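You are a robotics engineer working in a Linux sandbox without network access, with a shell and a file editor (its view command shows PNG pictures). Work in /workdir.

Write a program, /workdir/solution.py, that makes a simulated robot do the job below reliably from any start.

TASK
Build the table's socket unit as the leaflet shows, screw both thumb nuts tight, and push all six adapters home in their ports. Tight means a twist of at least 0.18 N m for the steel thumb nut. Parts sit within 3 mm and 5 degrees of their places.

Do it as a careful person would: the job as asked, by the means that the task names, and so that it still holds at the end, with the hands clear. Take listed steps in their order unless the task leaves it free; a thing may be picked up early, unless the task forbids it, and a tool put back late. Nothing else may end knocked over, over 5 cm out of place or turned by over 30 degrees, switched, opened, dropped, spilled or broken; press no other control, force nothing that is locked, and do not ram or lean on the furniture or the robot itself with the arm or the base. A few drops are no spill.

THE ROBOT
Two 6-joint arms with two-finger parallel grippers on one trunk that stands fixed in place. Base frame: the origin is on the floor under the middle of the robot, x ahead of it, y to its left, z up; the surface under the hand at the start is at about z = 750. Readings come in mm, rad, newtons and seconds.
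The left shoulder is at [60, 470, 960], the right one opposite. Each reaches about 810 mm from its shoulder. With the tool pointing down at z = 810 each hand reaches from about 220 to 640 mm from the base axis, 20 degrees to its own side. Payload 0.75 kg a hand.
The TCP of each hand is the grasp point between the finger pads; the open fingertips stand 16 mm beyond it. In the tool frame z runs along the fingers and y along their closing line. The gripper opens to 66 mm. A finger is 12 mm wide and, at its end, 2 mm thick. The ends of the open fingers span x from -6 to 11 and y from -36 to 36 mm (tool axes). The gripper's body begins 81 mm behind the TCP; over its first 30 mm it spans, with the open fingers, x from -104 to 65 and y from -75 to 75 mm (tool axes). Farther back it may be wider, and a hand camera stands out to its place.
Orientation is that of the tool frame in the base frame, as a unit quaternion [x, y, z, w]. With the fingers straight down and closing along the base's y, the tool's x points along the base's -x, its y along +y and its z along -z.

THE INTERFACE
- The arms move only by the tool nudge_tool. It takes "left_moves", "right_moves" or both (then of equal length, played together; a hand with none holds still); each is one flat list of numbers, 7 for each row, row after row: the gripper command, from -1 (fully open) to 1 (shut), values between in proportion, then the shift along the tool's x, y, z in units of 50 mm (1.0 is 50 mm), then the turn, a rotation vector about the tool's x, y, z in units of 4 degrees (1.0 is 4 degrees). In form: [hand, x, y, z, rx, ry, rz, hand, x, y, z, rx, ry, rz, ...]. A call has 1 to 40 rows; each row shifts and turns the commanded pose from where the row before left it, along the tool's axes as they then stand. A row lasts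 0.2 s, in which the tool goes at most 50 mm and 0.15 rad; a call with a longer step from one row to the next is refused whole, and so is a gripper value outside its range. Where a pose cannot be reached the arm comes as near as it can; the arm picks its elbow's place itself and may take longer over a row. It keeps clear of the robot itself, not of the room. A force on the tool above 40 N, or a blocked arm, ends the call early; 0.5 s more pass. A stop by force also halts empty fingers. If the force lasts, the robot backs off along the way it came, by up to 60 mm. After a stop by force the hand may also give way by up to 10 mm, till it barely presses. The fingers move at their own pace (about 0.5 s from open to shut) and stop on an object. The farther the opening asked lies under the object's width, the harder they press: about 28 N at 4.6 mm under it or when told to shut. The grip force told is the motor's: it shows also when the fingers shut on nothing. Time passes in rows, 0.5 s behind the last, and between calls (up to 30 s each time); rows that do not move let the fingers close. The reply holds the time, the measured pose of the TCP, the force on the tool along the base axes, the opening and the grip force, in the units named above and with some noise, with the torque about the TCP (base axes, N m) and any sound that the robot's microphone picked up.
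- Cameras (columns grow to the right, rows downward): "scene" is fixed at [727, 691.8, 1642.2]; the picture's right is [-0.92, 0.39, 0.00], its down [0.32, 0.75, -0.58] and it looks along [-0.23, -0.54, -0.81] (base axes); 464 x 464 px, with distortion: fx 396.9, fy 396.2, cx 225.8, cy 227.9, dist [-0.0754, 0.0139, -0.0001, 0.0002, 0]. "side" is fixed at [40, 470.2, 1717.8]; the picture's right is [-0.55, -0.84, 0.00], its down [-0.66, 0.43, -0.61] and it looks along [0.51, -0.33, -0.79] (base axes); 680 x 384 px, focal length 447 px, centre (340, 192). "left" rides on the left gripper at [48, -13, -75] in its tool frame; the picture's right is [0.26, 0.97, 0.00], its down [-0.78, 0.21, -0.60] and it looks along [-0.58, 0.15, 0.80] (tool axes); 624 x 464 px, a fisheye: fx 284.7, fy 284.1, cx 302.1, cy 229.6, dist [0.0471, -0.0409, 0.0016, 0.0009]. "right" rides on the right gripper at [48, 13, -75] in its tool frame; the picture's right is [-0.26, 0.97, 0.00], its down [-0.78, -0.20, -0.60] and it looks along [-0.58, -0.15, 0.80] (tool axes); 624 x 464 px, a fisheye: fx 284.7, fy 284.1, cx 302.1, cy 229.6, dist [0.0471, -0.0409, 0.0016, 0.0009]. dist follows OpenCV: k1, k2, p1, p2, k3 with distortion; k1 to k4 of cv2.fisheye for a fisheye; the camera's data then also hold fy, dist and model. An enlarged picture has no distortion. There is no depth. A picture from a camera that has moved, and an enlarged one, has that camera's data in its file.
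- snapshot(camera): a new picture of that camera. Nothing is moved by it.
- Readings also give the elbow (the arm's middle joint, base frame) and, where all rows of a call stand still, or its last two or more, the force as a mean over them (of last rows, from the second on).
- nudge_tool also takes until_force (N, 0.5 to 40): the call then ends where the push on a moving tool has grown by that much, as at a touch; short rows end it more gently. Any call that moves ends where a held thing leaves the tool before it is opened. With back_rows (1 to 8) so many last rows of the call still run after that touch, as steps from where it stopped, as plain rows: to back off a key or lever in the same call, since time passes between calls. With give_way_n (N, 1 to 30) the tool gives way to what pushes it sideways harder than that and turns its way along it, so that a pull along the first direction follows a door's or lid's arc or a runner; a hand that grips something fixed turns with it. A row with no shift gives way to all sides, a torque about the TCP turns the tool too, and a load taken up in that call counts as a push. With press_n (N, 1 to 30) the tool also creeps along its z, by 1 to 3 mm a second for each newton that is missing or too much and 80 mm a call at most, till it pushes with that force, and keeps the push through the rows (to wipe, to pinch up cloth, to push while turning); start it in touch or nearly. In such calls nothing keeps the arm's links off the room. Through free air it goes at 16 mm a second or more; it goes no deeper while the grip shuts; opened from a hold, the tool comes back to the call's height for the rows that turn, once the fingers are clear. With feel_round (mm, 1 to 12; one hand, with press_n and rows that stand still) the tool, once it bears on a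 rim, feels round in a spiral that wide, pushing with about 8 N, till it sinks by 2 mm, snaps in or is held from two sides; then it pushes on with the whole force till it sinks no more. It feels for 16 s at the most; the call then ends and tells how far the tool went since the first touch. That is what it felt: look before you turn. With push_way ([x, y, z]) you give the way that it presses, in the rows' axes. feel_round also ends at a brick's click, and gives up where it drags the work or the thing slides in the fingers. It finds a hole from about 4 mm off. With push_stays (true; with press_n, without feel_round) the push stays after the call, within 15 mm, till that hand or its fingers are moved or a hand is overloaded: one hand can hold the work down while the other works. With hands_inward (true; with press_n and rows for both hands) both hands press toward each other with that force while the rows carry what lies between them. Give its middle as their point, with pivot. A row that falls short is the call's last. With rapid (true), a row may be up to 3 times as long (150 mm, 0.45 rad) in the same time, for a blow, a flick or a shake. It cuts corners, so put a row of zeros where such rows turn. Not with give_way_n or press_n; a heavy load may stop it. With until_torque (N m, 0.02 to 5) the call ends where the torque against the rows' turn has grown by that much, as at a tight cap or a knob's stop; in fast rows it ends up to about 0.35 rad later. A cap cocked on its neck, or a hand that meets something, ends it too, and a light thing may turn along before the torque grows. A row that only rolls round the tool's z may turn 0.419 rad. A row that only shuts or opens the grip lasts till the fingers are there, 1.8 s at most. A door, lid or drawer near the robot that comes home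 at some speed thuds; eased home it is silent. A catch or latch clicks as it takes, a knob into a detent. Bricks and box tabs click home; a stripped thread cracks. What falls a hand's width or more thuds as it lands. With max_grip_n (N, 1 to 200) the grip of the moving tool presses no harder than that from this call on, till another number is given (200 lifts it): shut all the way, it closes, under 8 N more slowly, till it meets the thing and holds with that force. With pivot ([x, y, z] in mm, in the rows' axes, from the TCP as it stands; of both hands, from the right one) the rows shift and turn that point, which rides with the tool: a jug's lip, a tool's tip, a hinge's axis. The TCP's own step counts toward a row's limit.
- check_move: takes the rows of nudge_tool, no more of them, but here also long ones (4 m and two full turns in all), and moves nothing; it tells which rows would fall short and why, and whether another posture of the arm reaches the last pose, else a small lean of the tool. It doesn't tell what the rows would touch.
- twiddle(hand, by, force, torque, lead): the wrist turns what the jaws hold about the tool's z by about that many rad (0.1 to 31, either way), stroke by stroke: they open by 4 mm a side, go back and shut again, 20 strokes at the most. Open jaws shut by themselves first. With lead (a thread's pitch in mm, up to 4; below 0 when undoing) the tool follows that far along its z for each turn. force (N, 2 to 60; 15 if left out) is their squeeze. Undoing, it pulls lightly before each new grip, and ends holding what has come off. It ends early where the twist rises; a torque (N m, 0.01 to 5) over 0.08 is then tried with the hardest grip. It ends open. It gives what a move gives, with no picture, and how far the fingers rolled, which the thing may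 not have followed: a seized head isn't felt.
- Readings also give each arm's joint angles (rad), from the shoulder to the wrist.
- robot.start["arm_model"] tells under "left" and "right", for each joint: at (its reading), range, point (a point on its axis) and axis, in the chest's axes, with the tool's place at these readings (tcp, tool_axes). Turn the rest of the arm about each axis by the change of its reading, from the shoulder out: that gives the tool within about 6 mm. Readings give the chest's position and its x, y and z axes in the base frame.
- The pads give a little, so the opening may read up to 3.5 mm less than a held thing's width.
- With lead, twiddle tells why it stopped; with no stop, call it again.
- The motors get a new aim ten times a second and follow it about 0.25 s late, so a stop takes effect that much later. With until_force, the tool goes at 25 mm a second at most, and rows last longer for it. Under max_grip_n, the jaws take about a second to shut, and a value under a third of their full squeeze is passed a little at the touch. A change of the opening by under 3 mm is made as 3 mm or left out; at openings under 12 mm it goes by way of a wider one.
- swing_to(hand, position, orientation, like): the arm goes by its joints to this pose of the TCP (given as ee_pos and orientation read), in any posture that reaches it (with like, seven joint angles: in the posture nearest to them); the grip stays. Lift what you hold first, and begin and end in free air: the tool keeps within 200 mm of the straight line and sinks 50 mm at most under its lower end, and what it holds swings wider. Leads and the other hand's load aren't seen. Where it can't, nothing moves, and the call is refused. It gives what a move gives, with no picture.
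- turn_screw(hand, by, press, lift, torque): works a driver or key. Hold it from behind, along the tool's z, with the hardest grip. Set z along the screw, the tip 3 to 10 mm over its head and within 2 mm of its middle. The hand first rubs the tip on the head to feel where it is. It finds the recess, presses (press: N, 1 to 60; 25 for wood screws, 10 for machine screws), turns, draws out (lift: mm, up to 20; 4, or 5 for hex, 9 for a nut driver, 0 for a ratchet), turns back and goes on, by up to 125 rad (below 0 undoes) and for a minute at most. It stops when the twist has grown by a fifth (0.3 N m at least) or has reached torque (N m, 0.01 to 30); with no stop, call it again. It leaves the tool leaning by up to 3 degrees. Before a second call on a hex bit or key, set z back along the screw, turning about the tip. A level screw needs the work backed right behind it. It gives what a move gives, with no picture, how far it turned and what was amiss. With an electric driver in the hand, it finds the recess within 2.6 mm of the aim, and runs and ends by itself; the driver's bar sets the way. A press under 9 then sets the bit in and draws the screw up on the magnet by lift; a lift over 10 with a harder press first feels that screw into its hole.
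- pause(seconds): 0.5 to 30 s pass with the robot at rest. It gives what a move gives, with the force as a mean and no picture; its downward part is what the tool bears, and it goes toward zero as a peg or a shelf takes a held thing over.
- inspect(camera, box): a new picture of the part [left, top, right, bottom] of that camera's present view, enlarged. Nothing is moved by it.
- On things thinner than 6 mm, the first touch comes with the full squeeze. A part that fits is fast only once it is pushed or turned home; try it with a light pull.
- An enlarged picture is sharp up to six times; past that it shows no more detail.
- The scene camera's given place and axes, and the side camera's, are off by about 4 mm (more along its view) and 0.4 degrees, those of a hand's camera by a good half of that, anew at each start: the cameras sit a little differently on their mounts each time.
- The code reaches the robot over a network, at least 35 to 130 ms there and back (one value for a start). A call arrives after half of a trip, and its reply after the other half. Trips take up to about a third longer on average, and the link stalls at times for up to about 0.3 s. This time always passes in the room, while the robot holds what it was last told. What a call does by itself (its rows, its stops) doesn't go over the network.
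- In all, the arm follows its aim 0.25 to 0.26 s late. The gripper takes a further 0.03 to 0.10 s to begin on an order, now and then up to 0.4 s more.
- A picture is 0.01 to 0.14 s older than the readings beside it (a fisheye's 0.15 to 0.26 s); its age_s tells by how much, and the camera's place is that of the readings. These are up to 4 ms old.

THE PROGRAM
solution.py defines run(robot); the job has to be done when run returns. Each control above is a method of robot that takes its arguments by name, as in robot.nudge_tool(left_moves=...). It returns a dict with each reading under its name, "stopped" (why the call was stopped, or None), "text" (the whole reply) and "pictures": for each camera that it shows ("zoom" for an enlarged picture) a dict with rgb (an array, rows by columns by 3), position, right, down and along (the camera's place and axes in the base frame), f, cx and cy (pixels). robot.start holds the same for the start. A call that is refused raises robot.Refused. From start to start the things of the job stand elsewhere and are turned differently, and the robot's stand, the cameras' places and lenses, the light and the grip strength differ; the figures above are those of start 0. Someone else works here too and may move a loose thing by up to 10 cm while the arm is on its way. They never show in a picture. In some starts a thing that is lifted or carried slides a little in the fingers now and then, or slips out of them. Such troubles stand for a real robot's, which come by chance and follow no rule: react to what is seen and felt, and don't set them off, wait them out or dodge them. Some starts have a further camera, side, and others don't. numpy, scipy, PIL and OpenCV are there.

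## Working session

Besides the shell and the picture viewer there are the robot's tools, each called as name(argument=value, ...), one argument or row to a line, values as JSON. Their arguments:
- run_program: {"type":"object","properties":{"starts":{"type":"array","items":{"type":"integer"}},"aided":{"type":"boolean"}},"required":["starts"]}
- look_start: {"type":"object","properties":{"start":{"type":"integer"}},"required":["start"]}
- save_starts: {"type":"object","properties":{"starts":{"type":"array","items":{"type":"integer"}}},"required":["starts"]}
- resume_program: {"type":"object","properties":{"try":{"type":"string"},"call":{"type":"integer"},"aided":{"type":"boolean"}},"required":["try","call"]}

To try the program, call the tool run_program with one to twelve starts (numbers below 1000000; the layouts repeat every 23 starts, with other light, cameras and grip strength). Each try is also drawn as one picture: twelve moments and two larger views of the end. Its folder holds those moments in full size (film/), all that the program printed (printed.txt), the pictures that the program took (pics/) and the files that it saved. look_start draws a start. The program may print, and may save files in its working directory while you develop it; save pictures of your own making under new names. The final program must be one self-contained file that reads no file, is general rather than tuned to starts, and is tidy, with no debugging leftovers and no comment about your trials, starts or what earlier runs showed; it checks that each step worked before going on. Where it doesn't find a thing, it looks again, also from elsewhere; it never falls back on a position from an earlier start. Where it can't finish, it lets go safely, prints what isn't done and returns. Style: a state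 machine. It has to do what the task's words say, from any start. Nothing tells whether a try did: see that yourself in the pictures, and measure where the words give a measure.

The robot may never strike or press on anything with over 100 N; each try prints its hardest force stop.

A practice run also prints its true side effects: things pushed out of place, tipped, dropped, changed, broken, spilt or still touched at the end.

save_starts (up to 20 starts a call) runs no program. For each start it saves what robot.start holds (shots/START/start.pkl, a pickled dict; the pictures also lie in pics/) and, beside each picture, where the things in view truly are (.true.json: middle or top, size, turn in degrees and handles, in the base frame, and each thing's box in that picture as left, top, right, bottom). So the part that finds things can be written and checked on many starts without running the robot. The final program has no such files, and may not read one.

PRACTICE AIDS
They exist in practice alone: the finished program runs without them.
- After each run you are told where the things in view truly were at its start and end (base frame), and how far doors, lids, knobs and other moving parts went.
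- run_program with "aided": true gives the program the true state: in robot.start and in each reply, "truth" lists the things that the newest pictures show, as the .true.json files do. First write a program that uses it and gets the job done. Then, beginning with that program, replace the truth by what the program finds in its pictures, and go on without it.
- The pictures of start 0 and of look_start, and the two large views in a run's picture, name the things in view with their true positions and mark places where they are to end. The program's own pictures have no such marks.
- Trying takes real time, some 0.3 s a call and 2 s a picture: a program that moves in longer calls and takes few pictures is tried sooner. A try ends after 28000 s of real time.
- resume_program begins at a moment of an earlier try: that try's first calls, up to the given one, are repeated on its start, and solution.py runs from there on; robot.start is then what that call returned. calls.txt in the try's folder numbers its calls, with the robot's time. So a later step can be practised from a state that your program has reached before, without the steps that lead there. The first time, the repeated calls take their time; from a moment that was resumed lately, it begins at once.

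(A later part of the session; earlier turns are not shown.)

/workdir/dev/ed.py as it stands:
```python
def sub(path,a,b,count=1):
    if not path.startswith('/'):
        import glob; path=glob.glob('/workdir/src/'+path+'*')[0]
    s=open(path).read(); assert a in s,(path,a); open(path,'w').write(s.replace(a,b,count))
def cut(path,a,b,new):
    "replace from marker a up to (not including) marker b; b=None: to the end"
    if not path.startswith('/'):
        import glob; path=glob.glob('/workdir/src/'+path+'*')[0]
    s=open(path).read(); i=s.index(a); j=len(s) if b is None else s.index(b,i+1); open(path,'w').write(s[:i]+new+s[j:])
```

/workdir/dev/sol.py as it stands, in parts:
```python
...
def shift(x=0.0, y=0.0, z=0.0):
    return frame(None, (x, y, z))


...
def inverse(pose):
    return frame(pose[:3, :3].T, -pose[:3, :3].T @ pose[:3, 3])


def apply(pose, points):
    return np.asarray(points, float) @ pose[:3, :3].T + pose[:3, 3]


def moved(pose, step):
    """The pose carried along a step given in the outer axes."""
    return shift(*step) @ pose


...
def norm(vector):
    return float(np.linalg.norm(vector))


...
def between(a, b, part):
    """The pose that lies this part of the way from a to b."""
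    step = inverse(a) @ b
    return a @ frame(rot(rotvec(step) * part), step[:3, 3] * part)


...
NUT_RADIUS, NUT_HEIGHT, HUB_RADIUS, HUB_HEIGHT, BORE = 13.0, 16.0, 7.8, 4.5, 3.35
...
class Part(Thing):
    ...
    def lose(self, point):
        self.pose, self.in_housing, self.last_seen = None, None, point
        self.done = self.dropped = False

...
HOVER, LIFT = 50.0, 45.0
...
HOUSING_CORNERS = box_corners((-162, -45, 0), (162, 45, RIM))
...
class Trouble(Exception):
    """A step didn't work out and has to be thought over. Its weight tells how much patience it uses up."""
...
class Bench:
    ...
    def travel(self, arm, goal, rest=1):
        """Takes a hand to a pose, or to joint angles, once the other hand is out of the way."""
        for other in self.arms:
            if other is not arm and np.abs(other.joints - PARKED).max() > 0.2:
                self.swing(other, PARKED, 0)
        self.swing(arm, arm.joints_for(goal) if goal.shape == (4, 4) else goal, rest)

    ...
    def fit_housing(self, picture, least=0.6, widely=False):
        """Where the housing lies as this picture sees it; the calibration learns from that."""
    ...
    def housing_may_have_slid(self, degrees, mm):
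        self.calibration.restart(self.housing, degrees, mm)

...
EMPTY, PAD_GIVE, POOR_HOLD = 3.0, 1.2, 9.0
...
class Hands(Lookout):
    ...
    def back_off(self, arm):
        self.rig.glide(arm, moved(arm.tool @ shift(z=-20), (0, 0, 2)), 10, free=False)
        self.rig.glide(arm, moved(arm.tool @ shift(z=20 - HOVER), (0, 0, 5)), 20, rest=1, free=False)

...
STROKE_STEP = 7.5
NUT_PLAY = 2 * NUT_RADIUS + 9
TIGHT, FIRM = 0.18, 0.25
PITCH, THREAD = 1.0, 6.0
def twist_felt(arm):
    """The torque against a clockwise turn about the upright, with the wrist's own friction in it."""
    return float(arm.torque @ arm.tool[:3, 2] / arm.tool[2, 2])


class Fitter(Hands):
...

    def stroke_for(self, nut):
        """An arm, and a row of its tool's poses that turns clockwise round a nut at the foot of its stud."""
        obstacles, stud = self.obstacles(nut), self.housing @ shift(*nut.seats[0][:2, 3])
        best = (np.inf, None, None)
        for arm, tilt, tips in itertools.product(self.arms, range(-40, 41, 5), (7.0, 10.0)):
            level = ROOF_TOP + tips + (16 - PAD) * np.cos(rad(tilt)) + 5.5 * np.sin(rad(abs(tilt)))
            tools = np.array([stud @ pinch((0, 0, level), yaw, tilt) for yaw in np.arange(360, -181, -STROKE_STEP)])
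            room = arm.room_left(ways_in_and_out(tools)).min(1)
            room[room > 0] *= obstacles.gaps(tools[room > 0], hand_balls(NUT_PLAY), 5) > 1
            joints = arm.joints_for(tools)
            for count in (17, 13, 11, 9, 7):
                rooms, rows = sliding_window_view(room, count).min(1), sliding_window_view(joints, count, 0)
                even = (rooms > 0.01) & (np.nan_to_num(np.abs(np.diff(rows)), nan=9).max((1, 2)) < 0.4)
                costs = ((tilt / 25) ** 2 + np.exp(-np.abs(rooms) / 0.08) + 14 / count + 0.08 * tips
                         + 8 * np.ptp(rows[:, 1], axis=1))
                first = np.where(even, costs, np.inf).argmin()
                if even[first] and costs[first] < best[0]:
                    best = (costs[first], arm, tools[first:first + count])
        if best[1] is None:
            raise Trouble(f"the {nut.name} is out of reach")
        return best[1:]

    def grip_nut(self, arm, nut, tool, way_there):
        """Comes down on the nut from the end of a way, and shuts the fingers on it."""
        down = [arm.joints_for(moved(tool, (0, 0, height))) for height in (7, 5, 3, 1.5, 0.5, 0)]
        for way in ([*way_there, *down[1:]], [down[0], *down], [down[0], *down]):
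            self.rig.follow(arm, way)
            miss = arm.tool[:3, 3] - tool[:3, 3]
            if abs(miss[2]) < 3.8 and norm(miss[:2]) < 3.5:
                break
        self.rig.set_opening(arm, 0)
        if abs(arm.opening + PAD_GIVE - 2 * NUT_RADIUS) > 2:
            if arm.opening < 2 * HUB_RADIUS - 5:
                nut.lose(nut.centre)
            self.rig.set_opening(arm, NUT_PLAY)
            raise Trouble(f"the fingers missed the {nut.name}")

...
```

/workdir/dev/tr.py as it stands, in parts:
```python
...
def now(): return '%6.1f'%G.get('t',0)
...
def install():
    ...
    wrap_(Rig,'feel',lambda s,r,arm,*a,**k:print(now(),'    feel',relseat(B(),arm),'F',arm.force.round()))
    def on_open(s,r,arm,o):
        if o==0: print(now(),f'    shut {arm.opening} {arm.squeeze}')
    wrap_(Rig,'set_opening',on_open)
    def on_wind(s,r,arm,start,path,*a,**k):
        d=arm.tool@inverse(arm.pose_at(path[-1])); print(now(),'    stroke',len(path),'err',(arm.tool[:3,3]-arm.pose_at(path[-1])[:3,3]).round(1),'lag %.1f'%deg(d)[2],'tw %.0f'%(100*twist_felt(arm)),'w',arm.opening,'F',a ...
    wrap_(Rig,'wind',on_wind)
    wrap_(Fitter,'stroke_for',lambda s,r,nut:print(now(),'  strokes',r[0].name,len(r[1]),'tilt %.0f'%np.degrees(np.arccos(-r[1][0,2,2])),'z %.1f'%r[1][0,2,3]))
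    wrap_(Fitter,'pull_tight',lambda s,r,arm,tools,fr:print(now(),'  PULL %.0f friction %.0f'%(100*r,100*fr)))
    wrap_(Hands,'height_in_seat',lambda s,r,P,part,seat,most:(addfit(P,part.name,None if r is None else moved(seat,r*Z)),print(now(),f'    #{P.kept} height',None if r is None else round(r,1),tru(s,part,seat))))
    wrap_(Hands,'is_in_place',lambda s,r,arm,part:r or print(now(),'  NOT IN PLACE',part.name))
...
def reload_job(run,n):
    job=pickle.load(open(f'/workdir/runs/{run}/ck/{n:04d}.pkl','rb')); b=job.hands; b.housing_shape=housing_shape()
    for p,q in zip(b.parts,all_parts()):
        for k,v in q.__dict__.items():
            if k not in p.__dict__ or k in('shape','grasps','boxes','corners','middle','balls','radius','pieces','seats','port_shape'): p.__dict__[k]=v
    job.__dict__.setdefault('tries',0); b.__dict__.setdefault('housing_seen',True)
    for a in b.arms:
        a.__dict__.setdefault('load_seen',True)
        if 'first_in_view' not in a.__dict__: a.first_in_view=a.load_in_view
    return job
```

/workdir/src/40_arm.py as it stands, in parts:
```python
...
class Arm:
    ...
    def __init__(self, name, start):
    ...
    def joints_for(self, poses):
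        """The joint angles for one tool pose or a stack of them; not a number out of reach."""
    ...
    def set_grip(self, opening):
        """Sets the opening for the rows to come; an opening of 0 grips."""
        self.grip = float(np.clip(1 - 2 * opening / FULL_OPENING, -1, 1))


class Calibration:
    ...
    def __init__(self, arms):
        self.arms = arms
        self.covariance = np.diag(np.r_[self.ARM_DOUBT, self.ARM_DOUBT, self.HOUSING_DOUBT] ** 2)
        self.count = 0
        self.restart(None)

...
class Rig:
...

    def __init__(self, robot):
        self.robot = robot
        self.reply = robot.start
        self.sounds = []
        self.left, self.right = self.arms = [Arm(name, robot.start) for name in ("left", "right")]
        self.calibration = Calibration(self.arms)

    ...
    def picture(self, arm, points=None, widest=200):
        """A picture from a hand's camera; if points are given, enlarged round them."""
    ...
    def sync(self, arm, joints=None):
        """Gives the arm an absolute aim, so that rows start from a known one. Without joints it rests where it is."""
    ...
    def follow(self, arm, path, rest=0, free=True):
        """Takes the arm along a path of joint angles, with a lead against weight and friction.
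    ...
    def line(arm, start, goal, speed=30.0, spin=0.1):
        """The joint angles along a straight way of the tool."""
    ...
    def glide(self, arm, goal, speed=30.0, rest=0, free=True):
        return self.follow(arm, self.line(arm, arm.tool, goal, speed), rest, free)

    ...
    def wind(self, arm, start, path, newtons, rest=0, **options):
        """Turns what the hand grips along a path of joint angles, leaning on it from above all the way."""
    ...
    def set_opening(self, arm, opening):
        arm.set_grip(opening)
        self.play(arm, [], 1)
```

```bash
cd /workdir && python3 dev/lg.py 038_start119 600 1800 '+stroke 1 ' +PULL +strokes +TROUBLE '+#\d+ housing' | sed 's/stroke 1 err//' | cut -c1-90 | head -75
```

```text
== 038_start119
609.2 #126 housing [0.1 0 -0.2] r[0.0 -0.0 0]
614.5 #127 housing [-0.3 0.1 0.5] r[0.0 0.1 0]
675.8 #136 housing [0.1 0.1 0] r[0.0 -0.0 0.0]
686.8 #138 housing [-0.1 -0.1 -0.1] r[-0.0 0.0 0]
694.3 #139 housing [-0.2 0.6 -0.1] r[0.0 0.0 0]
720 #145 housing [-0.1 0.1 0.1] r[0.0 0.0 -0.0]
747.6 #147 housing [0 0 -0.2] r[-0.0 -0.0 -0.0]
752.9 #148 housing [-0.1 0 0.3] r[0.0 0.0 -0.0]
752.9 strokes right 17 tilt 0 z 818.5
757.5 #150 housing [0.6 0.3 -0.3] r[0.0 -0.0 0]
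985.9  [1.3 -0.4 0] lag 1.7 tw 32 w 24.5 F [8 3 10]
987.1  [1.6 -0.8 0.1] lag 1 tw 20 w 24.5 F [-12 -6 6]
988.3  [2.2 -1.4 0.1] lag 0.1 tw 6 w 24 F [-9 -5 6]
989.5  [2.5 -1.8 0.1] lag 0.7 tw 17 w 24 F [-10 -6 6]
990.7  [2.7 -2.3 0.2] lag 0.8 tw 21 w 23.8 F [3 0 7]
992  [3.1 -2.6 0.2] lag 1.2 tw 26 w 23.8 F [4 0 7]
993.2  [3.4 -3.2 0] lag 1 tw 31 w 23.8 F [4 0 7]
994.4  [6.4 -7.4 0.1] lag -0.7 tw 3 w 16.2 F [5 0 6]
995.5  [7.9 -11.4 -0.4] lag -0.7 tw 3 w 0 F [-2 0 1]
995.5 PULL 23 friction 6
1002.2  [1.9 -1.5 1.7] lag -0.6 tw -3 w 22.8 F [1 0 8]
1003.4  [2.3 -1.8 1.7] lag 0.2 tw 9 w 22.5 F [-10 -5 6]
1004.6  [2.6 -2.2 1.6] lag 0.7 tw 19 w 22.2 F [-10 -5 6]
1005.8  [3 -2.6 1.6] lag 1 tw 16 w 22 F [-9 -5 6]
1007.4  [6.4 -8 1.1] lag -1 tw 2 w 0 F [-3 -4 5]
1007.4 PULL 11 friction 6
1013.7  [-0.8 -1.8 -1.4] lag -0.6 tw -8 w 22.5 F [-11 -5 5]
1014.9  [-0.4 -2.3 -1.4] lag -0.4 tw 1 w 22.2 F [-10 -5 5]
1016.1  [-0.3 -3 -1.4] lag 0.3 tw 6 w 22 F [-10 -5 6]
1017.4  [0.5 -3.7 -1.6] lag -0.2 tw 12 w 21.2 F [-11 -6 5]
1018.6  [2.1 -6 -1.4] lag -1.9 tw -17 w 17.5 F [-6 -4 6]
1019.8  [3.6 -6.6 -1.2] lag 0.1 tw 9 w 14 F [-2 -3 5]
1021.3  [4.9 -10 -1.8] lag -0.9 tw 2 w 0 F [-6 -6 5]
1021.3 PULL 3 friction 6
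1028 TROUBLE the fingers missed the right nut
1311.7 #263 housing [0.2 -0.3 -0.2] r[-0.0 -0.0 0.0]
1313.9 #265 housing [0.1 0 0.2] r[-0.0 0 -0.0]
1313.9 strokes right 17 tilt 0 z 818.5
1324.8 #267 housing [0.2 -0.2 -0.1] r[-0.0 -0.0 -0.0]
1337  [0.1 0.7 -1.6] lag 2 tw 33 w 24.5 F [2 0 9]
1338.2  [0.5 0.4 -1.6] lag 1.8 tw 32 w 24.5 F [0 -1 9]
1339.4  [1 0 -1.5] lag 1.2 tw 20 w 24.5 F [1 0 9]
1340.7  [1.7 -0.9 -1.6] lag 0.4 tw 14 w 24 F [10 3 10]
1341.9  [1.9 -1.4 -1.5] lag 0.7 tw 18 w 23.8 F [-8 -5 5]
1343.1  [2 -1.9 -1.7] lag 1.3 tw 22 w 23.8 F [-8 -5 5]
1344.3  [2.3 -2.3 -1.7] lag 1.3 tw 25 w 23.5 F [-6 -5 5]
1345.5  [2.8 -2.7 -1.9] lag 1.5 tw 28 w 23.8 F [-10 -6 5]
1346.8  [3.3 -3.6 -2.4] lag 0.5 tw 20 w 23.2 F [14 4 9]
1348  [5.4 -7.4 -2.8] lag -0.7 tw 7 w 17.5 F [11 2 7]
1349.2  [5.4 -7.6 -2.8] lag 1.2 tw 31 w 17.5 F [1 -3 5]
1349.2 PULL 25 friction 8
1356  [-0.6 0.5 -0.1] lag 1.8 tw 25 w 24.2 F [1 0 10]
1357.2  [-0.3 0.4 -0.2] lag 2.3 tw 33 w 24.2 F [-2 -1 9]
1358.4  [0.1 0.2 -0.5] lag 2 tw 36 w 24.5 F [2 0 10]
1358.4 PULL 27 friction 8
1363.3 #268 housing [0 0 0] r[0 0 0]
1397.3 #274 housing None
1419.4 #276 housing None
1449 #278 housing None
1478.4 #280 housing None
1505 #282 housing None
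1505 TROUBLE the left nut doesn't go all the way in
1509.7 #284 housing [0.1 0 0.1] r[-0.1 -0.3 -0.0]
1524.1 TROUBLE the left nut couldn't be fitted as it was held
1562.2 #293 housing None
1591.3 #295 housing None
1617.7 #297 housing [-0.4 0 -0.1] r[0 0 -0.0]
1623.1 #298 housing [-0.2 -0.1 0] r[-0.0 0.0 0.0]
1623.1 strokes left 7 tilt 25 z 816.3
1632.7 #300 housing [-0.3 0.2 0] r[0 0.0 0.1]
```

```bash
cd /workdir/dev && python3 - <<'E'
from ed import *
cut('85','    def grip_nut(self',None,'''    def come_over(self, arm, own_tools, height):
        """Looks from above where the housing lies by now. Returns the stroke as it has to go, and the way to its start."""
        self.travel(arm, self.housing @ own_tools[0] @ shift(z=-HOVER))
        housing = self.fit_housing(self.rig.picture(arm, apply(self.housing, HOUSING_CORNERS)))
        tools = (self.housing if housing is None else housing) @ own_tools
        over = moved(tools[0], (0, 0, height + 7))
        self.rig.glide(arm, over @ shift(z=-18), 20)
        return tools, self.rig.line(arm, arm.tool, over, 8)

    def grip_nut(self, arm, tool, way_there):
        """Comes down on a nut from the end of a way, and shuts the fingers. Tells whether they hold it squarely."""
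        down = [arm.joints_for(moved(tool, (0, 0, height))) for height in (7, 5, 3, 1.5, 0.5, 0)]
        for way in ([*way_there, *down[1:]], [down[0], *down], [down[0], *down]):
            self.rig.follow(arm, way)
            miss = arm.tool[:3, 3] - tool[:3, 3]
            if abs(miss[2]) < 3.8 and norm(miss[:2]) < 3.5:
                break
        self.rig.set_opening(arm, 0)
        return abs(arm.opening + PAD_GIVE - 2 * NUT_RADIUS) < 2

    def run_down(self, arm, tools):
        """Makes one stroke. Returns the twist at its end, or None if a rising twist has stopped it."""
        path = list(arm.joints_for(tools))
        stopped = self.rig.wind(arm, path[0], path[1:], 3.0, 1, until_torque=0.15)
        return None if stopped else twist_felt(arm)

    def pull_tight(self, arm, tools, friction):
        """Turns on in small steps, over a whole ridge of the knurl, till the twist is firm.

        Returns its highest, and whether the fingers began to walk off the nut."""
        before, twists, highest = arm.joints_for(tools[0]), [0.0], 0.0
        for step in np.arange(1, 12) * 3 / STROKE_STEP:
            tool = between(tools[int(step)], tools[int(step) + 1], step % 1)
            if self.rig.wind(arm, before, [arm.joints_for(tool)], 4.0, 2):
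                break
            if arm.opening + PAD_GIVE < 2 * NUT_RADIUS - 1.5 or norm((arm.tool - tool)[:2, 3]) > 4.2:
                return highest, True
            twists.append(twist_felt(arm) - friction)
            before, highest = arm.joints_for(tool), max(highest, np.mean(twists[-2:]))
            if highest > FIRM:
                break
        return highest, False

    def tighten(self, nut):
        """Turns a nut down its stud till two pulls in a row find it tight. Returns the arm that did it.

        The strokes may drag the housing along, so it is sighted anew now and then, and before the pulls."""
        rig = self.rig
        arm, tools = self.stroke_for(nut)
        own_tools, height = inverse(self.housing) @ tools, min(nut.in_housing[2, 3] - nut.seats[0][2, 3], THREAD)
        free_twists, bearing, tight_pulls = self.free_twists.setdefault((nut, arm), [0.08]), False, 0
        arm.set_grip(NUT_PLAY)
        tools, way_there = self.come_over(arm, own_tools, height)
        for number in range(1, round(11 * 360 / STROKE_STEP / (len(tools) - 1))):
            stroke, friction = shift(z=height) @ tools, np.median(free_twists)
            if not self.grip_nut(arm, stroke[0], way_there):
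                if number == 1 and arm.opening < 2 * HUB_RADIUS - 5:
                    nut.lose(nut.centre)
                rig.set_opening(arm, NUT_PLAY)
                raise Trouble(f"the fingers missed the {nut.name}")
            if bearing:
                twist, look = self.pull_tight(arm, stroke, friction)
                bearing = look or twist > 0.6 * TIGHT
                tight_pulls = tight_pulls + 1 if twist >= TIGHT else tight_pulls * look
            else:
                twist = self.run_down(arm, stroke)
                bearing = twist is None or twist > friction + 0.15
                free_twists += [] if bearing else [twist]
                look = bearing or number % 10 == 0
            reached = np.abs(arm.joints_for(stroke) - arm.joints).max(1).argmin()
            height = max(height - PITCH * reached * STROKE_STEP / 360, 0)
            if bearing or not arm.aim_known:
                rig.sync(arm)
            rig.set_opening(arm, NUT_PLAY)
            way_there = list(arm.joints_for(shift(z=height + 7) @ tools[reached::-1]))
            if look or tight_pulls == 2:
                self.back_off(arm)
                self.housing_may_have_slid(2.0, 4.0)
                if tight_pulls == 2:
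                    return arm
                tools, way_there = self.come_over(arm, own_tools, height)
        raise Trouble(f"the {nut.name} doesn't get tight", 4)
''')
sub('85','''    def stroke_for(self, nut):''','''    def __init__(self, robot):
        super().__init__(robot)
        self.free_twists = {}

    def stroke_for(self, nut):''')
sub('/workdir/dev/tr.py',"'  PULL %.0f friction %.0f'%(100*r,100*fr)","'  PULL %.0f friction %.0f %s'%(100*r[0],100*fr,'WALK'*r[1])")
sub('/workdir/dev/tr.py',"b.__dict__.setdefault('housing_seen',True)","b.__dict__.setdefault('housing_seen',True); b.__dict__.setdefault('free_twists',{})")
E
cd .. && python3 build.py; python3 dev/lg.py 041_start130 660 790 -crept -askew '-nut sup' | cut -c1-120 | head -50;  python3 dev/lg.py 041_start130 1080 1140 -crept -askew | cut -c1-120; sed -n 135,212p src/40_arm.py
```

```text
== 041_start130
660.6 ! went [3.4 1.7 -11.8] | stop: it sank and bears again or is held from two sides; the
660.6 feel rel [-1.2 2.1 -0.5] r[-0.6 -1.8 -0.1] F [0 -1 10]
663.2 press 4 rel [-0.3 0.3 -0.9] r[0.2 0.3 -0.2] F [17 14 8]
663.2 #136 load sup 0.78 n 457 change [1.4 0.1 -1] r[0.6 -0.2 0.1] w 58.1
663.2 #137 housing [-0.1 0.1 0] r[0.0 0.0 0.0]
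663.2 seat rel [-1.2 -0.1 0.5] r[-0.4 0.0 -0.1]
668.2 [451] CHECK grey hood
670.3 near grey hood
670.3 #138 housing [0.4 -0.4 1.2] r[-0.1 0.0 -0.0]
670.3 #139 height -1
670.3 TROUBLE no way was found to handle the right nut
670.3 [454] RECOVER right nut
670.3 [454] FIND right nut
682.2 identify steel [614.6 186.6] -> []
682.2 view left [589 331 1047] missing ['right nut']
689 identify steel [689.1 158.3] -> ['right nut' array([696. 151. 763]) 90 '']
689 view left [505 228 1058] missing []
692.9 near right nut
692.9 identify steel [699.0 144.7] -> []
697.4 identify steel [475.8 182.0] -> []
697.4 view left [636 290 1010] missing ['right nut']
700.6 identify steel [678.9 161.5] -> ['right nut' array([692. 145. 765]) 110 '']
700.6 view left [581 250 1050] missing []
703.8 near right nut
703.8 identify steel [696.5 139.5] -> ['right nut' array([681. 153. 788]) 100 '']
703.8 TROUBLE no way was found to handle the right nut
703.8 [471] RECOVER right nut
703.8 [471] FIND right nut
711.2 identify steel [816.8 597.7] -> []
711.2 identify steel [679.2 160.5] -> []
711.2 view left [635 243 1037] missing ['right nut']
714.6 identify steel [613.6 242.1] -> []
714.6 view left [680 361 1055] missing ['right nut']
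720.8 identify steel [621.6 184.9] -> []
720.8 identify steel [621.7 241.9] -> []
720.8 view left [421 314 1058] missing ['right nut']
727.9 identify steel [568.3 186.6] -> []
727.9 identify steel [476.0 290.2] -> []
727.9 view left [706 323 1012] missing ['right nut']
733.6 identify steel [380.8 -260] -> []
733.6 view left [389 -31 1060] missing ['right nut']
740.6 identify steel [413.2 -392.3] -> ['right nut' array([413. -389. 763]) 0 '']
740.6 view right [405 -344 1072] missing []
743.3 near right nut
743.3 identify steel [410.6 -394.8] -> ['right nut' array([413. -390. 764]) 0 '']
743.3 [495] TAKE right nut right w26 0L~5>0H to [510 -193]
755.9 shut 24.2 31.8
758.7 #167 load sup 0.86 n 98 change [-0.4 0.3 0.6] r[0.0 1.6 5] w 25.4
758.7 [504] LAY_DOWN right nut right w26 1L>1L to [270 -100]
== 041_start130
1080 stroke 1 err [-1.1 -0.5 -2.6] lag 0.2 tw 5 w 24.5 F [1 0 7]
1081.2 stroke 1 err [-1.1 -0.5 -2.8] lag 0.2 tw 9 w 24.2 F [0 0 7]
1082.4 stroke 1 err [-1.2 -0.2 -3.2] lag 0.6 tw 10 w 24.2 F [7 4 9]
1083.7 stroke 1 err [-1.1 -0.3 -3.1] lag 1.6 tw 28 w 24.2 F [-8 -6 5]
1084.8 stroke 1 err [-0.7 -0.4 -3.2] lag 2.1 tw 40 w 24.2 F [7 4 8]
1084.8 PULL 30 friction 4
1089.6 [651] CHECK right nut
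1089.6 #181 housing [-0.1 -0.2 1.2] r[-0.0 0.1 0.0]
1089.6 #182 height -0.9
1089.6 [653] TAKE left nut right w26 15H~5>15H to [320 0]
1103.6 #183 left nut sup 0.95 n 79 moved [0.9 0.1 -1.0] [0.1 0 1.1]
1108.8 shut 24.8 32.2
1111.7 #184 load sup 0.75 n 89 change [1.8 -0.1 0.8] r[0.1 -2.0 -0.1] w 24.8
1111.7 [662] PUT_AWAY left nut
1121.3 #185 load sup 0.66 n 90 change [0.4 0.1 -0.2] r[-0.6 3.7 0.0] w 24.8
1125 press 4 at [319 -225 748] F [-3 -2 13]
1129.7 TROUBLE the left nut couldn't be fitted as it was held
1129.7 [670] RECOVER left nut
1129.7 [670] FIND left nut
1134.2 #187 left nut sup 0.79 n 83 moved [0.5 0.5 -1.6] [0 -0.2 0.3]
1134.2 #187 left nut sup 0.52 n 74 moved [-3.9 4.9 -5.2] [0.1 0 -0.8]
1134.2 #187 left nut sup 0.74 n 85 moved [-7.8 7.5 -1.2] [21.6 9.2 36.6]
1134.2 identify steel [313.8 -222.8] -> ['left nut' array([317. -225. 758]) 0 '']
1134.2 view right [416 -324 1065] missing []
1137.5 near left nut
1137.5 #188 left nut sup 0.80 n 83 moved [0.6 0.3 -1.2] [-0.3 -0.4 5.3]
1137.5 #188 left nut sup 0.57 n 72 moved [6.3 -0.2 0.5] [-0.2 0.1 -0.4]
1137.5 #188 left nut sup 0.70 n 85 moved [-12.3 0.5 -0.1] [18.8 18.8 69.9]
1137.5 identify steel [313.7 -224.0] -> ['left nut' array([318. -225. 758]) 0 '']
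1137.5 [675] TAKE left nut right w26 40L~10>40L to [511 92]
        self.count = 0
        self.restart(None)

    def restart(self, housing, degrees=0.0, mm=0.0):
        """Goes on from what has been learnt so far, with a housing that may have slid about this pose."""
        self.housing = self.first_housing = housing
        self.covariance[24:, 24:] += np.diag([0, 0, rad(degrees), mm, mm, 0]) ** 2
        self.weights = np.linalg.inv(self.covariance)
        self.first_errors = self._errors()
        self.sightings = []

    def _errors(self):
        return np.concatenate([np.r_[arm.offsets, arm.mount_error] for arm in self.arms])

    def _camera(self, arm, readings, told_camera):
        """A hand camera's pose, and how it depends on the unknowns."""
        pose = arm.correction(readings) @ told_camera @ small_move(arm.mount_error)
        slope = np.zeros((6, 30))
        first = 12 * self.arms.index(arm)
        slope[:, first:first + 12] = np.c_[arm.twists(readings + arm.offsets), adjoint(pose)]
        return pose, slope

    def _against_housing(self, slope):
        return slope - np.c_[np.zeros((6, 24)), adjoint(self.housing)]

    def place(self, picture):
        """Sets where a hand camera's picture was taken from, and how sure that is."""
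        picture.pose, slope = self._camera(picture.arm, picture.readings, picture.told_pose)
        rest = spread(picture.pose, *self.UNEXPLAINED)
        picture.doubt = slope @ self.covariance @ slope.T + rest
        if self.housing is not None:
            slope = self._against_housing(slope)
            picture.housing_doubt = slope @ self.covariance @ slope.T + rest

    def gain(self, arm, joints):
        """How much a sighting from these joint angles would tell."""
        readings = joints - arm.offsets
        camera, slope = self._camera(arm, readings, arm.pose_at(readings) @ arm.told_mount)
        slope, noise = self._against_housing(slope), spread(camera, *self.UNEXPLAINED)
        return np.linalg.slogdet(np.eye(6) + slope @ self.covariance @ slope.T @ np.linalg.inv(noise))[1] / 2

    def add(self, picture, fit):
        outward = adjoint(picture.pose)
        information = outward.T @ fit.evidence @ outward + 1e-6 * np.eye(6)
        noise = np.linalg.inv(information) + spread(np.eye(4), *self.UNEXPLAINED)
        self.sightings.append((picture.arm, picture.readings, picture.told_pose,
                               inverse(picture.pose) @ fit.pose, np.linalg.inv(noise)))
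        self.count += 1
        for _ in range(3):
            self._improve()
        self.place(picture)

    def _improve(self):
        state = np.r_[self._errors() - self.first_errors, twist_of(inverse(self.first_housing) @ self.housing)]
        normal, pull = self.weights.copy(), -self.weights @ state
        for index, (arm, readings, told_camera, seen, information) in enumerate(self.sightings):
            camera, slope = self._camera(arm, readings, told_camera)
            slope = adjoint(inverse(camera)) @ self._against_housing(slope)
            miss = twist_of(inverse(camera) @ self.housing @ inverse(seen))
            newest = index == len(self.sightings) - 1
            trust = 1.0 if newest and self.count < 9 else 1 / (1 + miss @ information @ miss / 40)
            normal += trust * slope.T @ information @ slope
            pull += trust * slope.T @ information @ miss
        self.covariance = np.linalg.inv(normal)
        step = self.covariance @ pull
        for arm, part in zip(self.arms, (step[:12], step[12:24])):
            arm.offsets, arm.mount_error = arm.offsets + part[:6], arm.mount_error + part[6:]
        self.housing = self.housing @ small_move(step[24:])


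class Blocked(Exception):
    """A move was stopped or couldn't be made."""


def eased(count):
    """Parts of a way, one for each row, that begin and end gently."""
    speeds = np.minimum(np.minimum(np.arange(1, count + 1), np.arange(count, 0, -1)) / 2.5, 1.0)
    return np.cumsum(speeds) / speeds.sum()
```

```bash
cd /workdir && python3 dev/lg.py 041_start130 0 165 '+identify steel' '+near \w+ nut' '+nut sup 0.[6-9]'| cut -c1-120; python3 dev/lg.py 041_start130 683 704 '+nut sup' | cut -c1-100;  cat src/75_lookout.py | sed -n 60,330p
```

```text
== 041_start130
82.6 #21 right nut sup 0.64 n 58 moved [-8.9 -13.5 13.1] [5 126.1 123.9]
82.6 identify steel [752.9 155.3] -> []
82.6 #22 right nut sup 0.76 n 64 moved [-9.0 -13.2 15.7] [4.6 127 123.4]
82.6 identify steel [691.1 159.8] -> ['right nut' array([680. 155. 765]) 92 '']
94.3 #25 left nut sup 0.67 n 50 moved [-14.7 -13.6 14.8] [70.8 66.9 67]
94.3 identify steel [627 336.4] -> []
94.3 identify steel [477.1 172.5] -> []
105.7 #32 left nut sup 0.83 n 67 moved [3.7 1.8 0.9] [0.2 0.4 -0.6]
105.7 identify steel [657.9 -383.1] -> ['left nut' array([658. -380. 759]) 0 '']
125.8 near right nut
125.8 #38 right nut sup 0.75 n 42 moved [10.0 -17.2 11.5] [10.9 121.8 122.1]
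125.8 identify steel [689.4 152.4] -> ['right nut' array([696. 145. 762]) 90 '']
146.1 near left nut
146.1 #46 left nut sup 0.76 n 90 moved [-0.6 -0.2 0.1] [0.1 0.6 -0.7]
146.1 identify steel [662.5 -381.3] -> ['left nut' array([658. -380. 758]) 1 '']
== 041_start130
689 #143 right nut sup 0.75 n 63 moved [9.9 -16.6 13.2] [12.1 121.7 120.9]
689 #143 right nut sup 0.66 n 54 moved [17.8 -14.2 -2.0] [0.1 0.5 -0.6]
689 #143 right nut sup 0.78 n 56 moved [8.8 -20.8 13.7] [21.9 110 120.3]
692.9 #144 right nut sup 0.73 n 33 moved [-22.8 -3.4 11.9] [81.9 45 44.7]
692.9 #144 right nut sup 0.56 n 44 moved [-15.5 -6.8 3.0] [0.3 0.1 -0.5]
692.9 #144 right nut sup 0.71 n 35 moved [-2.6 -14.2 11.6] [61.4 -67.3 -74.5]
697.4 #146 right nut sup 0.45 n 38 moved [-10.6 -18.9 11.6] [34 -107 -107.3]
697.4 #146 right nut sup 0.73 n 28 moved [15.4 20.4 11.6] [90.3 -0.2 -0.2]
697.4 #146 right nut sup 0.50 n 23 moved [-3.7 -12.0 -0.7] [0.1 0 0.5]
697.4 #146 right nut sup 0.57 n 26 moved [10.9 12.6 -1.7] [0.1 -0.1 -0.5]
697.4 #146 right nut sup 0.85 n 28 moved [17.9 11.8 6.8] [44.9 -0.2 -0.1]
697.4 #146 right nut sup 0.86 n 30 moved [19.5 -2.7 13.0] [-0.2 -128 -126.4]
700.6 #148 right nut sup 0.68 n 56 moved [19.2 -21.1 11.6] [59.8 -81.5 -82.2]
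700.6 #148 right nut sup 0.54 n 47 moved [15.9 -20.1 0.3] [0.1 0 0.2]
700.6 #148 right nut sup 0.86 n 33 moved [24.9 -24.4 10.7] [59 -78.2 -75.8]
703.8 #149 right nut sup 0.80 n 41 moved [-15.8 5.9 16.1] [77.4 54.7 54.8]
703.8 #149 right nut sup 0.76 n 77 moved [4.0 -1.5 10.7] [66.5 -74.2 -73.7]
703.8 #149 right nut sup 0.60 n 46 moved [-1.8 -1.5 -3.2] [0 0.1 0]
703.8 #149 right nut sup 0.59 n 68 moved [-8.0 -0.8 -1.7] [0.1 0 -2.7]
703.8 #149 right nut sup 0.80 n 38 moved [4.1 -5 12.6] [55.1 -75.6 -83.9]
703.8 #149 right nut sup 0.82 n 44 moved [-14.2 -1.4 13.8] [43.7 34.3 80.7]
    return apply(pose, grid(0.8 * low + 0.2 * high, 0.2 * low + 0.8 * high, 0.2 * part.radius))


def looks_like(picture, part, pose, solids):
    """Whether the picture has a part's colour where it would be in this pose, but not round it."""
    def colours_at(points):
        colours = picture.colours(picture.pixels(points)[None])[0][picture.shows(points, solids)]
        return colours * (1.2 if part.tone == "white" else 1)

    inside = colours_at(body_points(part, pose))
    outside = colours_at(apply(pose, part.middle) + 1.2 * part.radius * np.c_[WAYS, np.zeros(len(WAYS))])
    if len(inside) == 0 or tone_map(inside, part.tone).mean() < 0.45:
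        return False
    if part.tone not in HUES or len(outside) == 0:
        return True
    as_bright = outside.max(1) > 0.65 * np.median(inside.max(1))
    return (tone_map(outside, part.tone) * as_bright).mean() < 0.25


def lacks_port(picture, part, pose, solids):
    """Whether a fallen module shows no port where it should in this pose. Its outline is much the same on any face."""
    if part.kind != "module" or not part.dropped or pose[:3, 2] @ unit(picture.pose[:3, 3] - pose[:3, 3]) < 0.6:
        return False
    fit = fit_shape(picture, part.port_shape, pose, spread(pose @ shift(z=MODULE_TOP), 0.5, 1.5), solids)
    return fit.count > 6 and fit.support < 0.42


def believable(picture, part, fit, solids):
    """Whether a fit is of a part that lies over the table, is well in view and has the right colour."""
    in_view = picture.shows(body_points(part, fit.pose), solids).mean() >= (0.5 if part.kind == "hood" else 0.7)
    if fit.count <= 25 or not in_view or apply(fit.pose, part.corners)[:, 2].min() < TABLE_Z - 10:
        return False
    if lacks_port(picture, part, fit.pose, solids):
        return False
    return looks_like(picture, part, fit.pose, solids) or part.kind == "hood" and fit.support > 0.86 and fit.count > 200


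def enough_support(part, rank, raised, surveyed):
    """The share of its edges that has to be found before a part counts as recognised.

    The less likely a way of lying, the more it takes. Once all else on the table is known, it takes less."""
    if part.dropped and part.tone in HUES:
        return (0.62, 0.62, 0.62, 0.68)[rank] + 0.04 * raised
    share = 0.64 if part.tone in HUES else 0.74 if part.kind == "nut" else 0.77 if surveyed else 0.85
    return share + (0.0, 0.04, 0.06 if surveyed else 0.12, 0.1)[rank] + 0.05 * raised


class Lookout(Bench):
    """Finds the housing and the parts with the hands' cameras."""

    searches = 0

    def go_to_view(self, arm, poses, costs):
        """Takes a hand to the cheapest of the poses that is clear, and returns its number."""
        costs = costs + 0.12 * effort(arm.joints, arm.joints_for(poses))
        index = first_clear(poses, costs, self.obstacles(), self.balls(arm), 22)
        if index is None:
            raise Blocked("no viewpoint is clear")
        self.travel(arm, poses[index])
        return index

    def look_down_on(self, arm, point):
        poses, ways = viewpoints(arm, point, 330, 0.45)
        self.go_to_view(arm, poses, 1.2 * ways[:, 2] + 0.36 * np.abs((poses @ arm.mount)[:, 0, 0]))

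    def find_housing(self, arm):
        """Looks for the housing's row of labels."""
        for x, y in LABEL_PLACES:
            self.look_down_on(arm, np.array([x, y * arm.side, TABLE_Z]))
            picture = self.rig.picture(arm)
            best = self.fit_afresh(picture)
            if best.support > 0.7:
                if self.housing is None:
                    self.calibration.restart(shift(*best.pose[:2, 3], TABLE_Z) @ turn(Z, heading(best.pose[:3, 0])))
                self.learn_housing(picture, best)
                return
        raise Trouble("the housing wasn't found")

    def find_housing_again(self, arm):
        """Looks at the housing from where it is seen well, in case it has slid."""
        self.housing_may_have_slid(4.0, 12.0)
        for x, y in ((0, -40), (-60 * arm.side, -110)):
            self.look_down_on(arm, apply(self.housing, (x, y, 0)))
            picture = self.rig.picture(arm, apply(self.housing, 1.2 * HOUSING_CORNERS))
            if self.fit_housing(picture, 0.8, widely=True) is not None:
                return

    def calibrate(self, arm):
        """Looks at the housing from the places that tell most about this arm's errors."""
        self.find_housing(arm)
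        sightings, visited = 0, [arm.joints]
        for _ in range(8):
            poses, ways = viewpoints(arm, apply(self.housing, (-50 * arm.side, 0, 15)), 240)
            poses = poses[ways[:, 2] < -0.6]
            joints = arm.joints_for(poses)
            gains = np.array([self.calibration.gain(arm, angles) for angles in joints])
            again = sum(effort(earlier, joints) < 1.0 for earlier in visited)
            self.go_to_view(arm, poses, 5 * again - gains)
            visited.append(arm.joints)
            picture = self.rig.picture(arm, apply(self.housing, HOUSING_CORNERS))
            sightings += self.fit_housing(picture, least=0.84) is not None
            if sightings == 4:
                break
        self.fixtures = [(self.housing @ pose, low, high) for pose, low, high in LEAFLET_BOXES]

    def overviews(self, arm, cells):
        """Tool poses over the table, and how well each shows each of the cells."""
        targets = grid((330, -120 * arm.side, TABLE_Z), (730, 480 * arm.side, TABLE_Z), 140)
        poses = np.concatenate([viewpoints(arm, target, 330, 0.45)[0][self.searches % 7::7] for target in targets])
        camera, solids = arm.camera, box_solids(self.fixtures)
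        fingers = [planes_in(inverse(arm.mount), planes) for planes in finger_solids(FULL_OPENING)]
        rims = (cells[:, None] + 30 * np.array([X, -X, Y, -Y])).reshape(-1, 3)
        qualities = []
        for pose in poses @ arm.mount:
            local, rays = apply(inverse(pose), rims), pose[:3, 3] - cells
            seen = camera.inside(camera.project(local), 20) & ~hidden(np.zeros(3), local, fingers)
            seen = seen.reshape(-1, 4).all(1) & ~hidden(pose[:3, 3], cells, solids)
            distance = np.linalg.norm(rays, axis=1)
            qualities.append(seen * np.clip((rays[:, 2] / distance - 0.5) / 0.25, 0, 1) * np.clip((560 - distance) / 160, 0, 1))
        return poses, np.array(qualities)

    def look_for(self, parts, near, most):
        """Goes from view to view over the table, at first round a point, till the parts are found.

        In each view it tries so many spots for each missing part."""
        cells = grid(*WORK_AREA, 58)
        wish = np.where(cells[:, 0] > 340, 1.0, 1.0 if self.surveyed else 0.12)
        if near is not None:
            wish = 0.1 * wish + 4 * np.exp(-((cells - near)[:, :2] ** 2).sum(1) / 120 ** 2)
        options = {arm: self.overviews(arm, cells) for arm in self.arms}
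        last, self.searches = None, self.searches + 1
        for _ in range(14):
            if all(part.pose is not None for part in parts):
                break
            arm = max(self.arms, key=lambda arm: (options[arm][1] @ wish).max() * (1.6 if arm is last else 1))
            poses, qualities = options[arm]
            arm.set_grip(FULL_OPENING)
            gains = qualities @ wish
            index = self.go_to_view(arm, poses, -3 * gains / gains.max())
            self.search_view(arm, most)
            wish, last = wish * (1 - 0.9 * qualities[index]), arm
            qualities[np.linalg.norm(poses[:, :3, 3] - poses[index, :3, 3], axis=1) < 50] *= 0.3

    def search_view(self, arm, most):
        """Takes a closer look at each spot in view that may be a missing part."""
        picture = self.rig.picture(arm)
        view, tried = Overhead(picture, (540, 0, TABLE_Z + 1), 620, 2.0), []
        for part in sorted(self.missing(), key=lambda part: (part.tone not in HUES, part.kind != "hood", part.kind == "nut")):
            for spot in self.promising_spots(view, part, most):
                if part.pose is None and not any(tone == part.tone and norm(spot - other) < 20 for tone, other in tried):
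                    tried.append((part.tone, spot))
                    self.identify(arm, spot, [other for other in self.missing() if other.tone == part.tone])

    def promising_spots(self, view, part, most):
        """Spots of the table before which a part may lie; after the survey also on top of things of other colours.

        The switch module shows by its red button, too, and a hood that fell is looked for where it fell."""
        free = bare = unexplained(view, self.fixed_boxes(), self.lying())
        if self.surveyed and part.tone in (*HUES, "white"):
            label = (self.housing @ shift(BAYS[part.tone], LABEL_Y), (-22, -7, 0), (22, 7, 5))
            alike = [other for other in self.lying() if other.tone in (part.tone, "black")]
            free = unexplained(view, self.fixtures + OWN_BODY + [label], alike)
        spots, eye = patches(view, part.tone, part.radius, free, bare, most), view.picture.pose[:3, 3]
        middles = []
        if part.tone == "black":
            buttons = patches(view, "red", 12.0, free, bare, most - 1)
            middles = [toward(spot, eye, TABLE_Z + MODULE_TOP) - MODULE_TOP / 2 * Z for spot in buttons]
        if part.kind == "hood" and part.dropped and view.picture.shows(part.last_seen[None], [])[0]:
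            middles = [np.r_[part.last_seen[:2], TABLE_Z + 35]]
        return [toward(middle, eye, TABLE_Z + 1) for middle in middles] + spots

    def missing(self):
        return [part for part in self.parts if part.pose is None and all(arm.load is not part for arm in self.arms)]

    def identify(self, arm, spot, parts):
        """Finds out which of the parts, if any, lies between the camera and a spot of the table."""
        middle = toward(spot, (arm.tool @ arm.mount)[:3, 3], TABLE_Z + 25)
        half = max(1.5 * part.radius + 18 for part in parts)
        picture = self.rig.picture(arm, middle + half * np.array([X, -X, Y, -Y]))
        part, fit = self.recognise(picture, spot, parts)
        if part is not None:
            part.pose, part.sure = not_sunk(picture, part, fit.pose), False
        return part

    def recognise(self, picture, spot, parts):
        """The part that fits best over a spot, with its fit. The likelier ways of lying are tried first."""
        best, solids, eye = (0.0, None, NO_FIT), self.solids(), picture.pose[:3, 3]
        rises = sorted({0.0, self.height_of_things(spot, eye)}) if self.surveyed else [0.0]
        for rank, rise in itertools.product((USUAL, LEANING, FALLEN, WEDGED)[:3 + self.surveyed], rises):
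            for part in {part.kind: part for part in reversed(parts)}.values():
                poses = [moved(pose, toward(spot, eye, apply(pose, part.middle)[2] + rise) * (1, 1, 0) + rise * Z)
                         for pose in part.ways_of_lying(rank)]
                if poses:
                    fit = self.fit_lying(picture, part, poses, leaning=rank in (LEANING, WEDGED))
                    scanty = 0.004 * max(75 - fit.count, 0) * (part.kind == "module" and rank != USUAL)
                    margin = fit.support - scanty - enough_support(part, rank, rise > 0, self.surveyed)
                    if margin > best[0] and believable(picture, part, fit, solids):
                        best = (margin, part, fit)
            if best[1] is not None and (best[2].support > 0.88 or best[1].kind != "plug" and not self.surveyed):
                break
        return best[1:]

    def height_of_things(self, spot, eye):
        """How high over the table a part would come to rest on the known things between a spot and the eye."""
        heights = np.arange(56.0, 7.0, -4.0)
        feet = np.array([shift(*toward(spot, eye, TABLE_Z + height + 12) - 12 * Z) for height in heights])
        touching = self.obstacles().gaps(feet, np.c_[9 * WAYS[::4], np.zeros(4), np.ones(4)]) < 1.5
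        return heights[touching.argmax()] * touching.any()

    def fit_lying(self, picture, part, poses, leaning):
        reach, degrees = 0.6 * part.radius + 10, (7.0, 7.0, 4.0) if leaning else (0.7, 0.7, 4.0)
        fit = self.fit_part(picture, part, poses, reach, degrees, 4.0, 5)
        if part.kind == "hood" and fit.support > 0.5:
            fit = self.fit_part(picture, part, [fit.pose, fit.pose @ HALF_TURN], reach, degrees, 4.0, fine=True)
        return self.fit_askew(picture, part, fit) if self.surveyed and 0.45 < fit.support < 0.88 else fit

    def go_near(self, part):
        """Takes the nearer hand to where its camera has a clear and close view of a part."""
        arm = min(self.arms, key=lambda arm: norm(arm.shoulder - part.centre))
        options = [viewpoints(arm, part.centre, distance + 0.7 * part.radius, 0.45) for distance in (170, 220, 280)]
        poses, ways = (np.concatenate(rows) for rows in zip(*options))
        poses, ways = poses[ways[:, 2] < -0.6], ways[ways[:, 2] < -0.6]
        eyes = (poses @ arm.mount)[:, :3, 3]
        costs = np.linalg.norm(eyes - part.centre, axis=1) / 80 + ((ways[:, 2] + 0.88) / 0.15) ** 2
        costs += 2.0 * part.dropped * (np.linalg.norm(eyes - (arm.tool @ arm.mount)[:3, 3], axis=1) < 100)
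        for point in body_points(part, part.pose)[::7]:
            costs += 0.3 * hidden(point, eyes, self.solids(part))
        arm.set_grip(FULL_OPENING)
        self.go_to_view(arm, poses, costs)
        return arm

    def in_plain_view(self, arm, part):
        camera = arm.tool @ arm.mount
        ray, corners = part.centre - camera[:3, 3], apply(part.pose, part.middle + 1.3 * (part.corners - part.middle))
        local = apply(inverse(camera), corners)
        fingers = [planes_in(inverse(arm.mount), planes) for planes in finger_solids(arm.opening)]
        return (norm(ray) < 260 + part.radius and unit(ray)[2] < -0.7 and arm.camera.inside(arm.camera.project(local), 20).all()
                and not hidden(np.zeros(3), local, fingers).any()
                and hidden(camera[:3, 3], body_points(part, part.pose), self.solids(part)).mean() < 0.1)

    @staticmethod
    def in_reach_of_view(arm, part):
        return part.kind != "hood" and norm(apply(arm.tool, (0, 0, HOVER)) - part.centre) < 45

    def confirm(self):
        """Recognises each newly found part once more from close by, and forgets it if it isn't there.

        A part that fell is looked at till two views in a row agree on how it lies, four times at the most."""
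        views = 0
        while doubtful := [part for part in self.lying() if not part.sure]:
            first = max(doubtful, key=lambda part: part.centre[1])
            arm, views = self.go_near(first), views + 1
            for part in doubtful:
                if part is first or self.in_plain_view(arm, part):
                    up, spot = part.pose[2, :3], toward(part.centre, (arm.tool @ arm.mount)[:3, 3], TABLE_Z)
                    part.pose = None
                    found = self.identify(arm, spot, [other for other in self.missing() if other.tone == part.tone])
                    if found is not None:
                        found.sure = not found.dropped or views > 3 or abs(found.pose[2, 2] - up[2]) < 0.25

    def find(self, parts, near=None):
        for most in (2, 3, 4):
            if any(part.pose is None for part in parts):
                self.look_for(parts, near, most)
                self.confirm()

    def survey(self):
        self.find(self.parts)
        for tray in self.trays:
            tray.place_under(self.lying())
        self.surveyed = True
```

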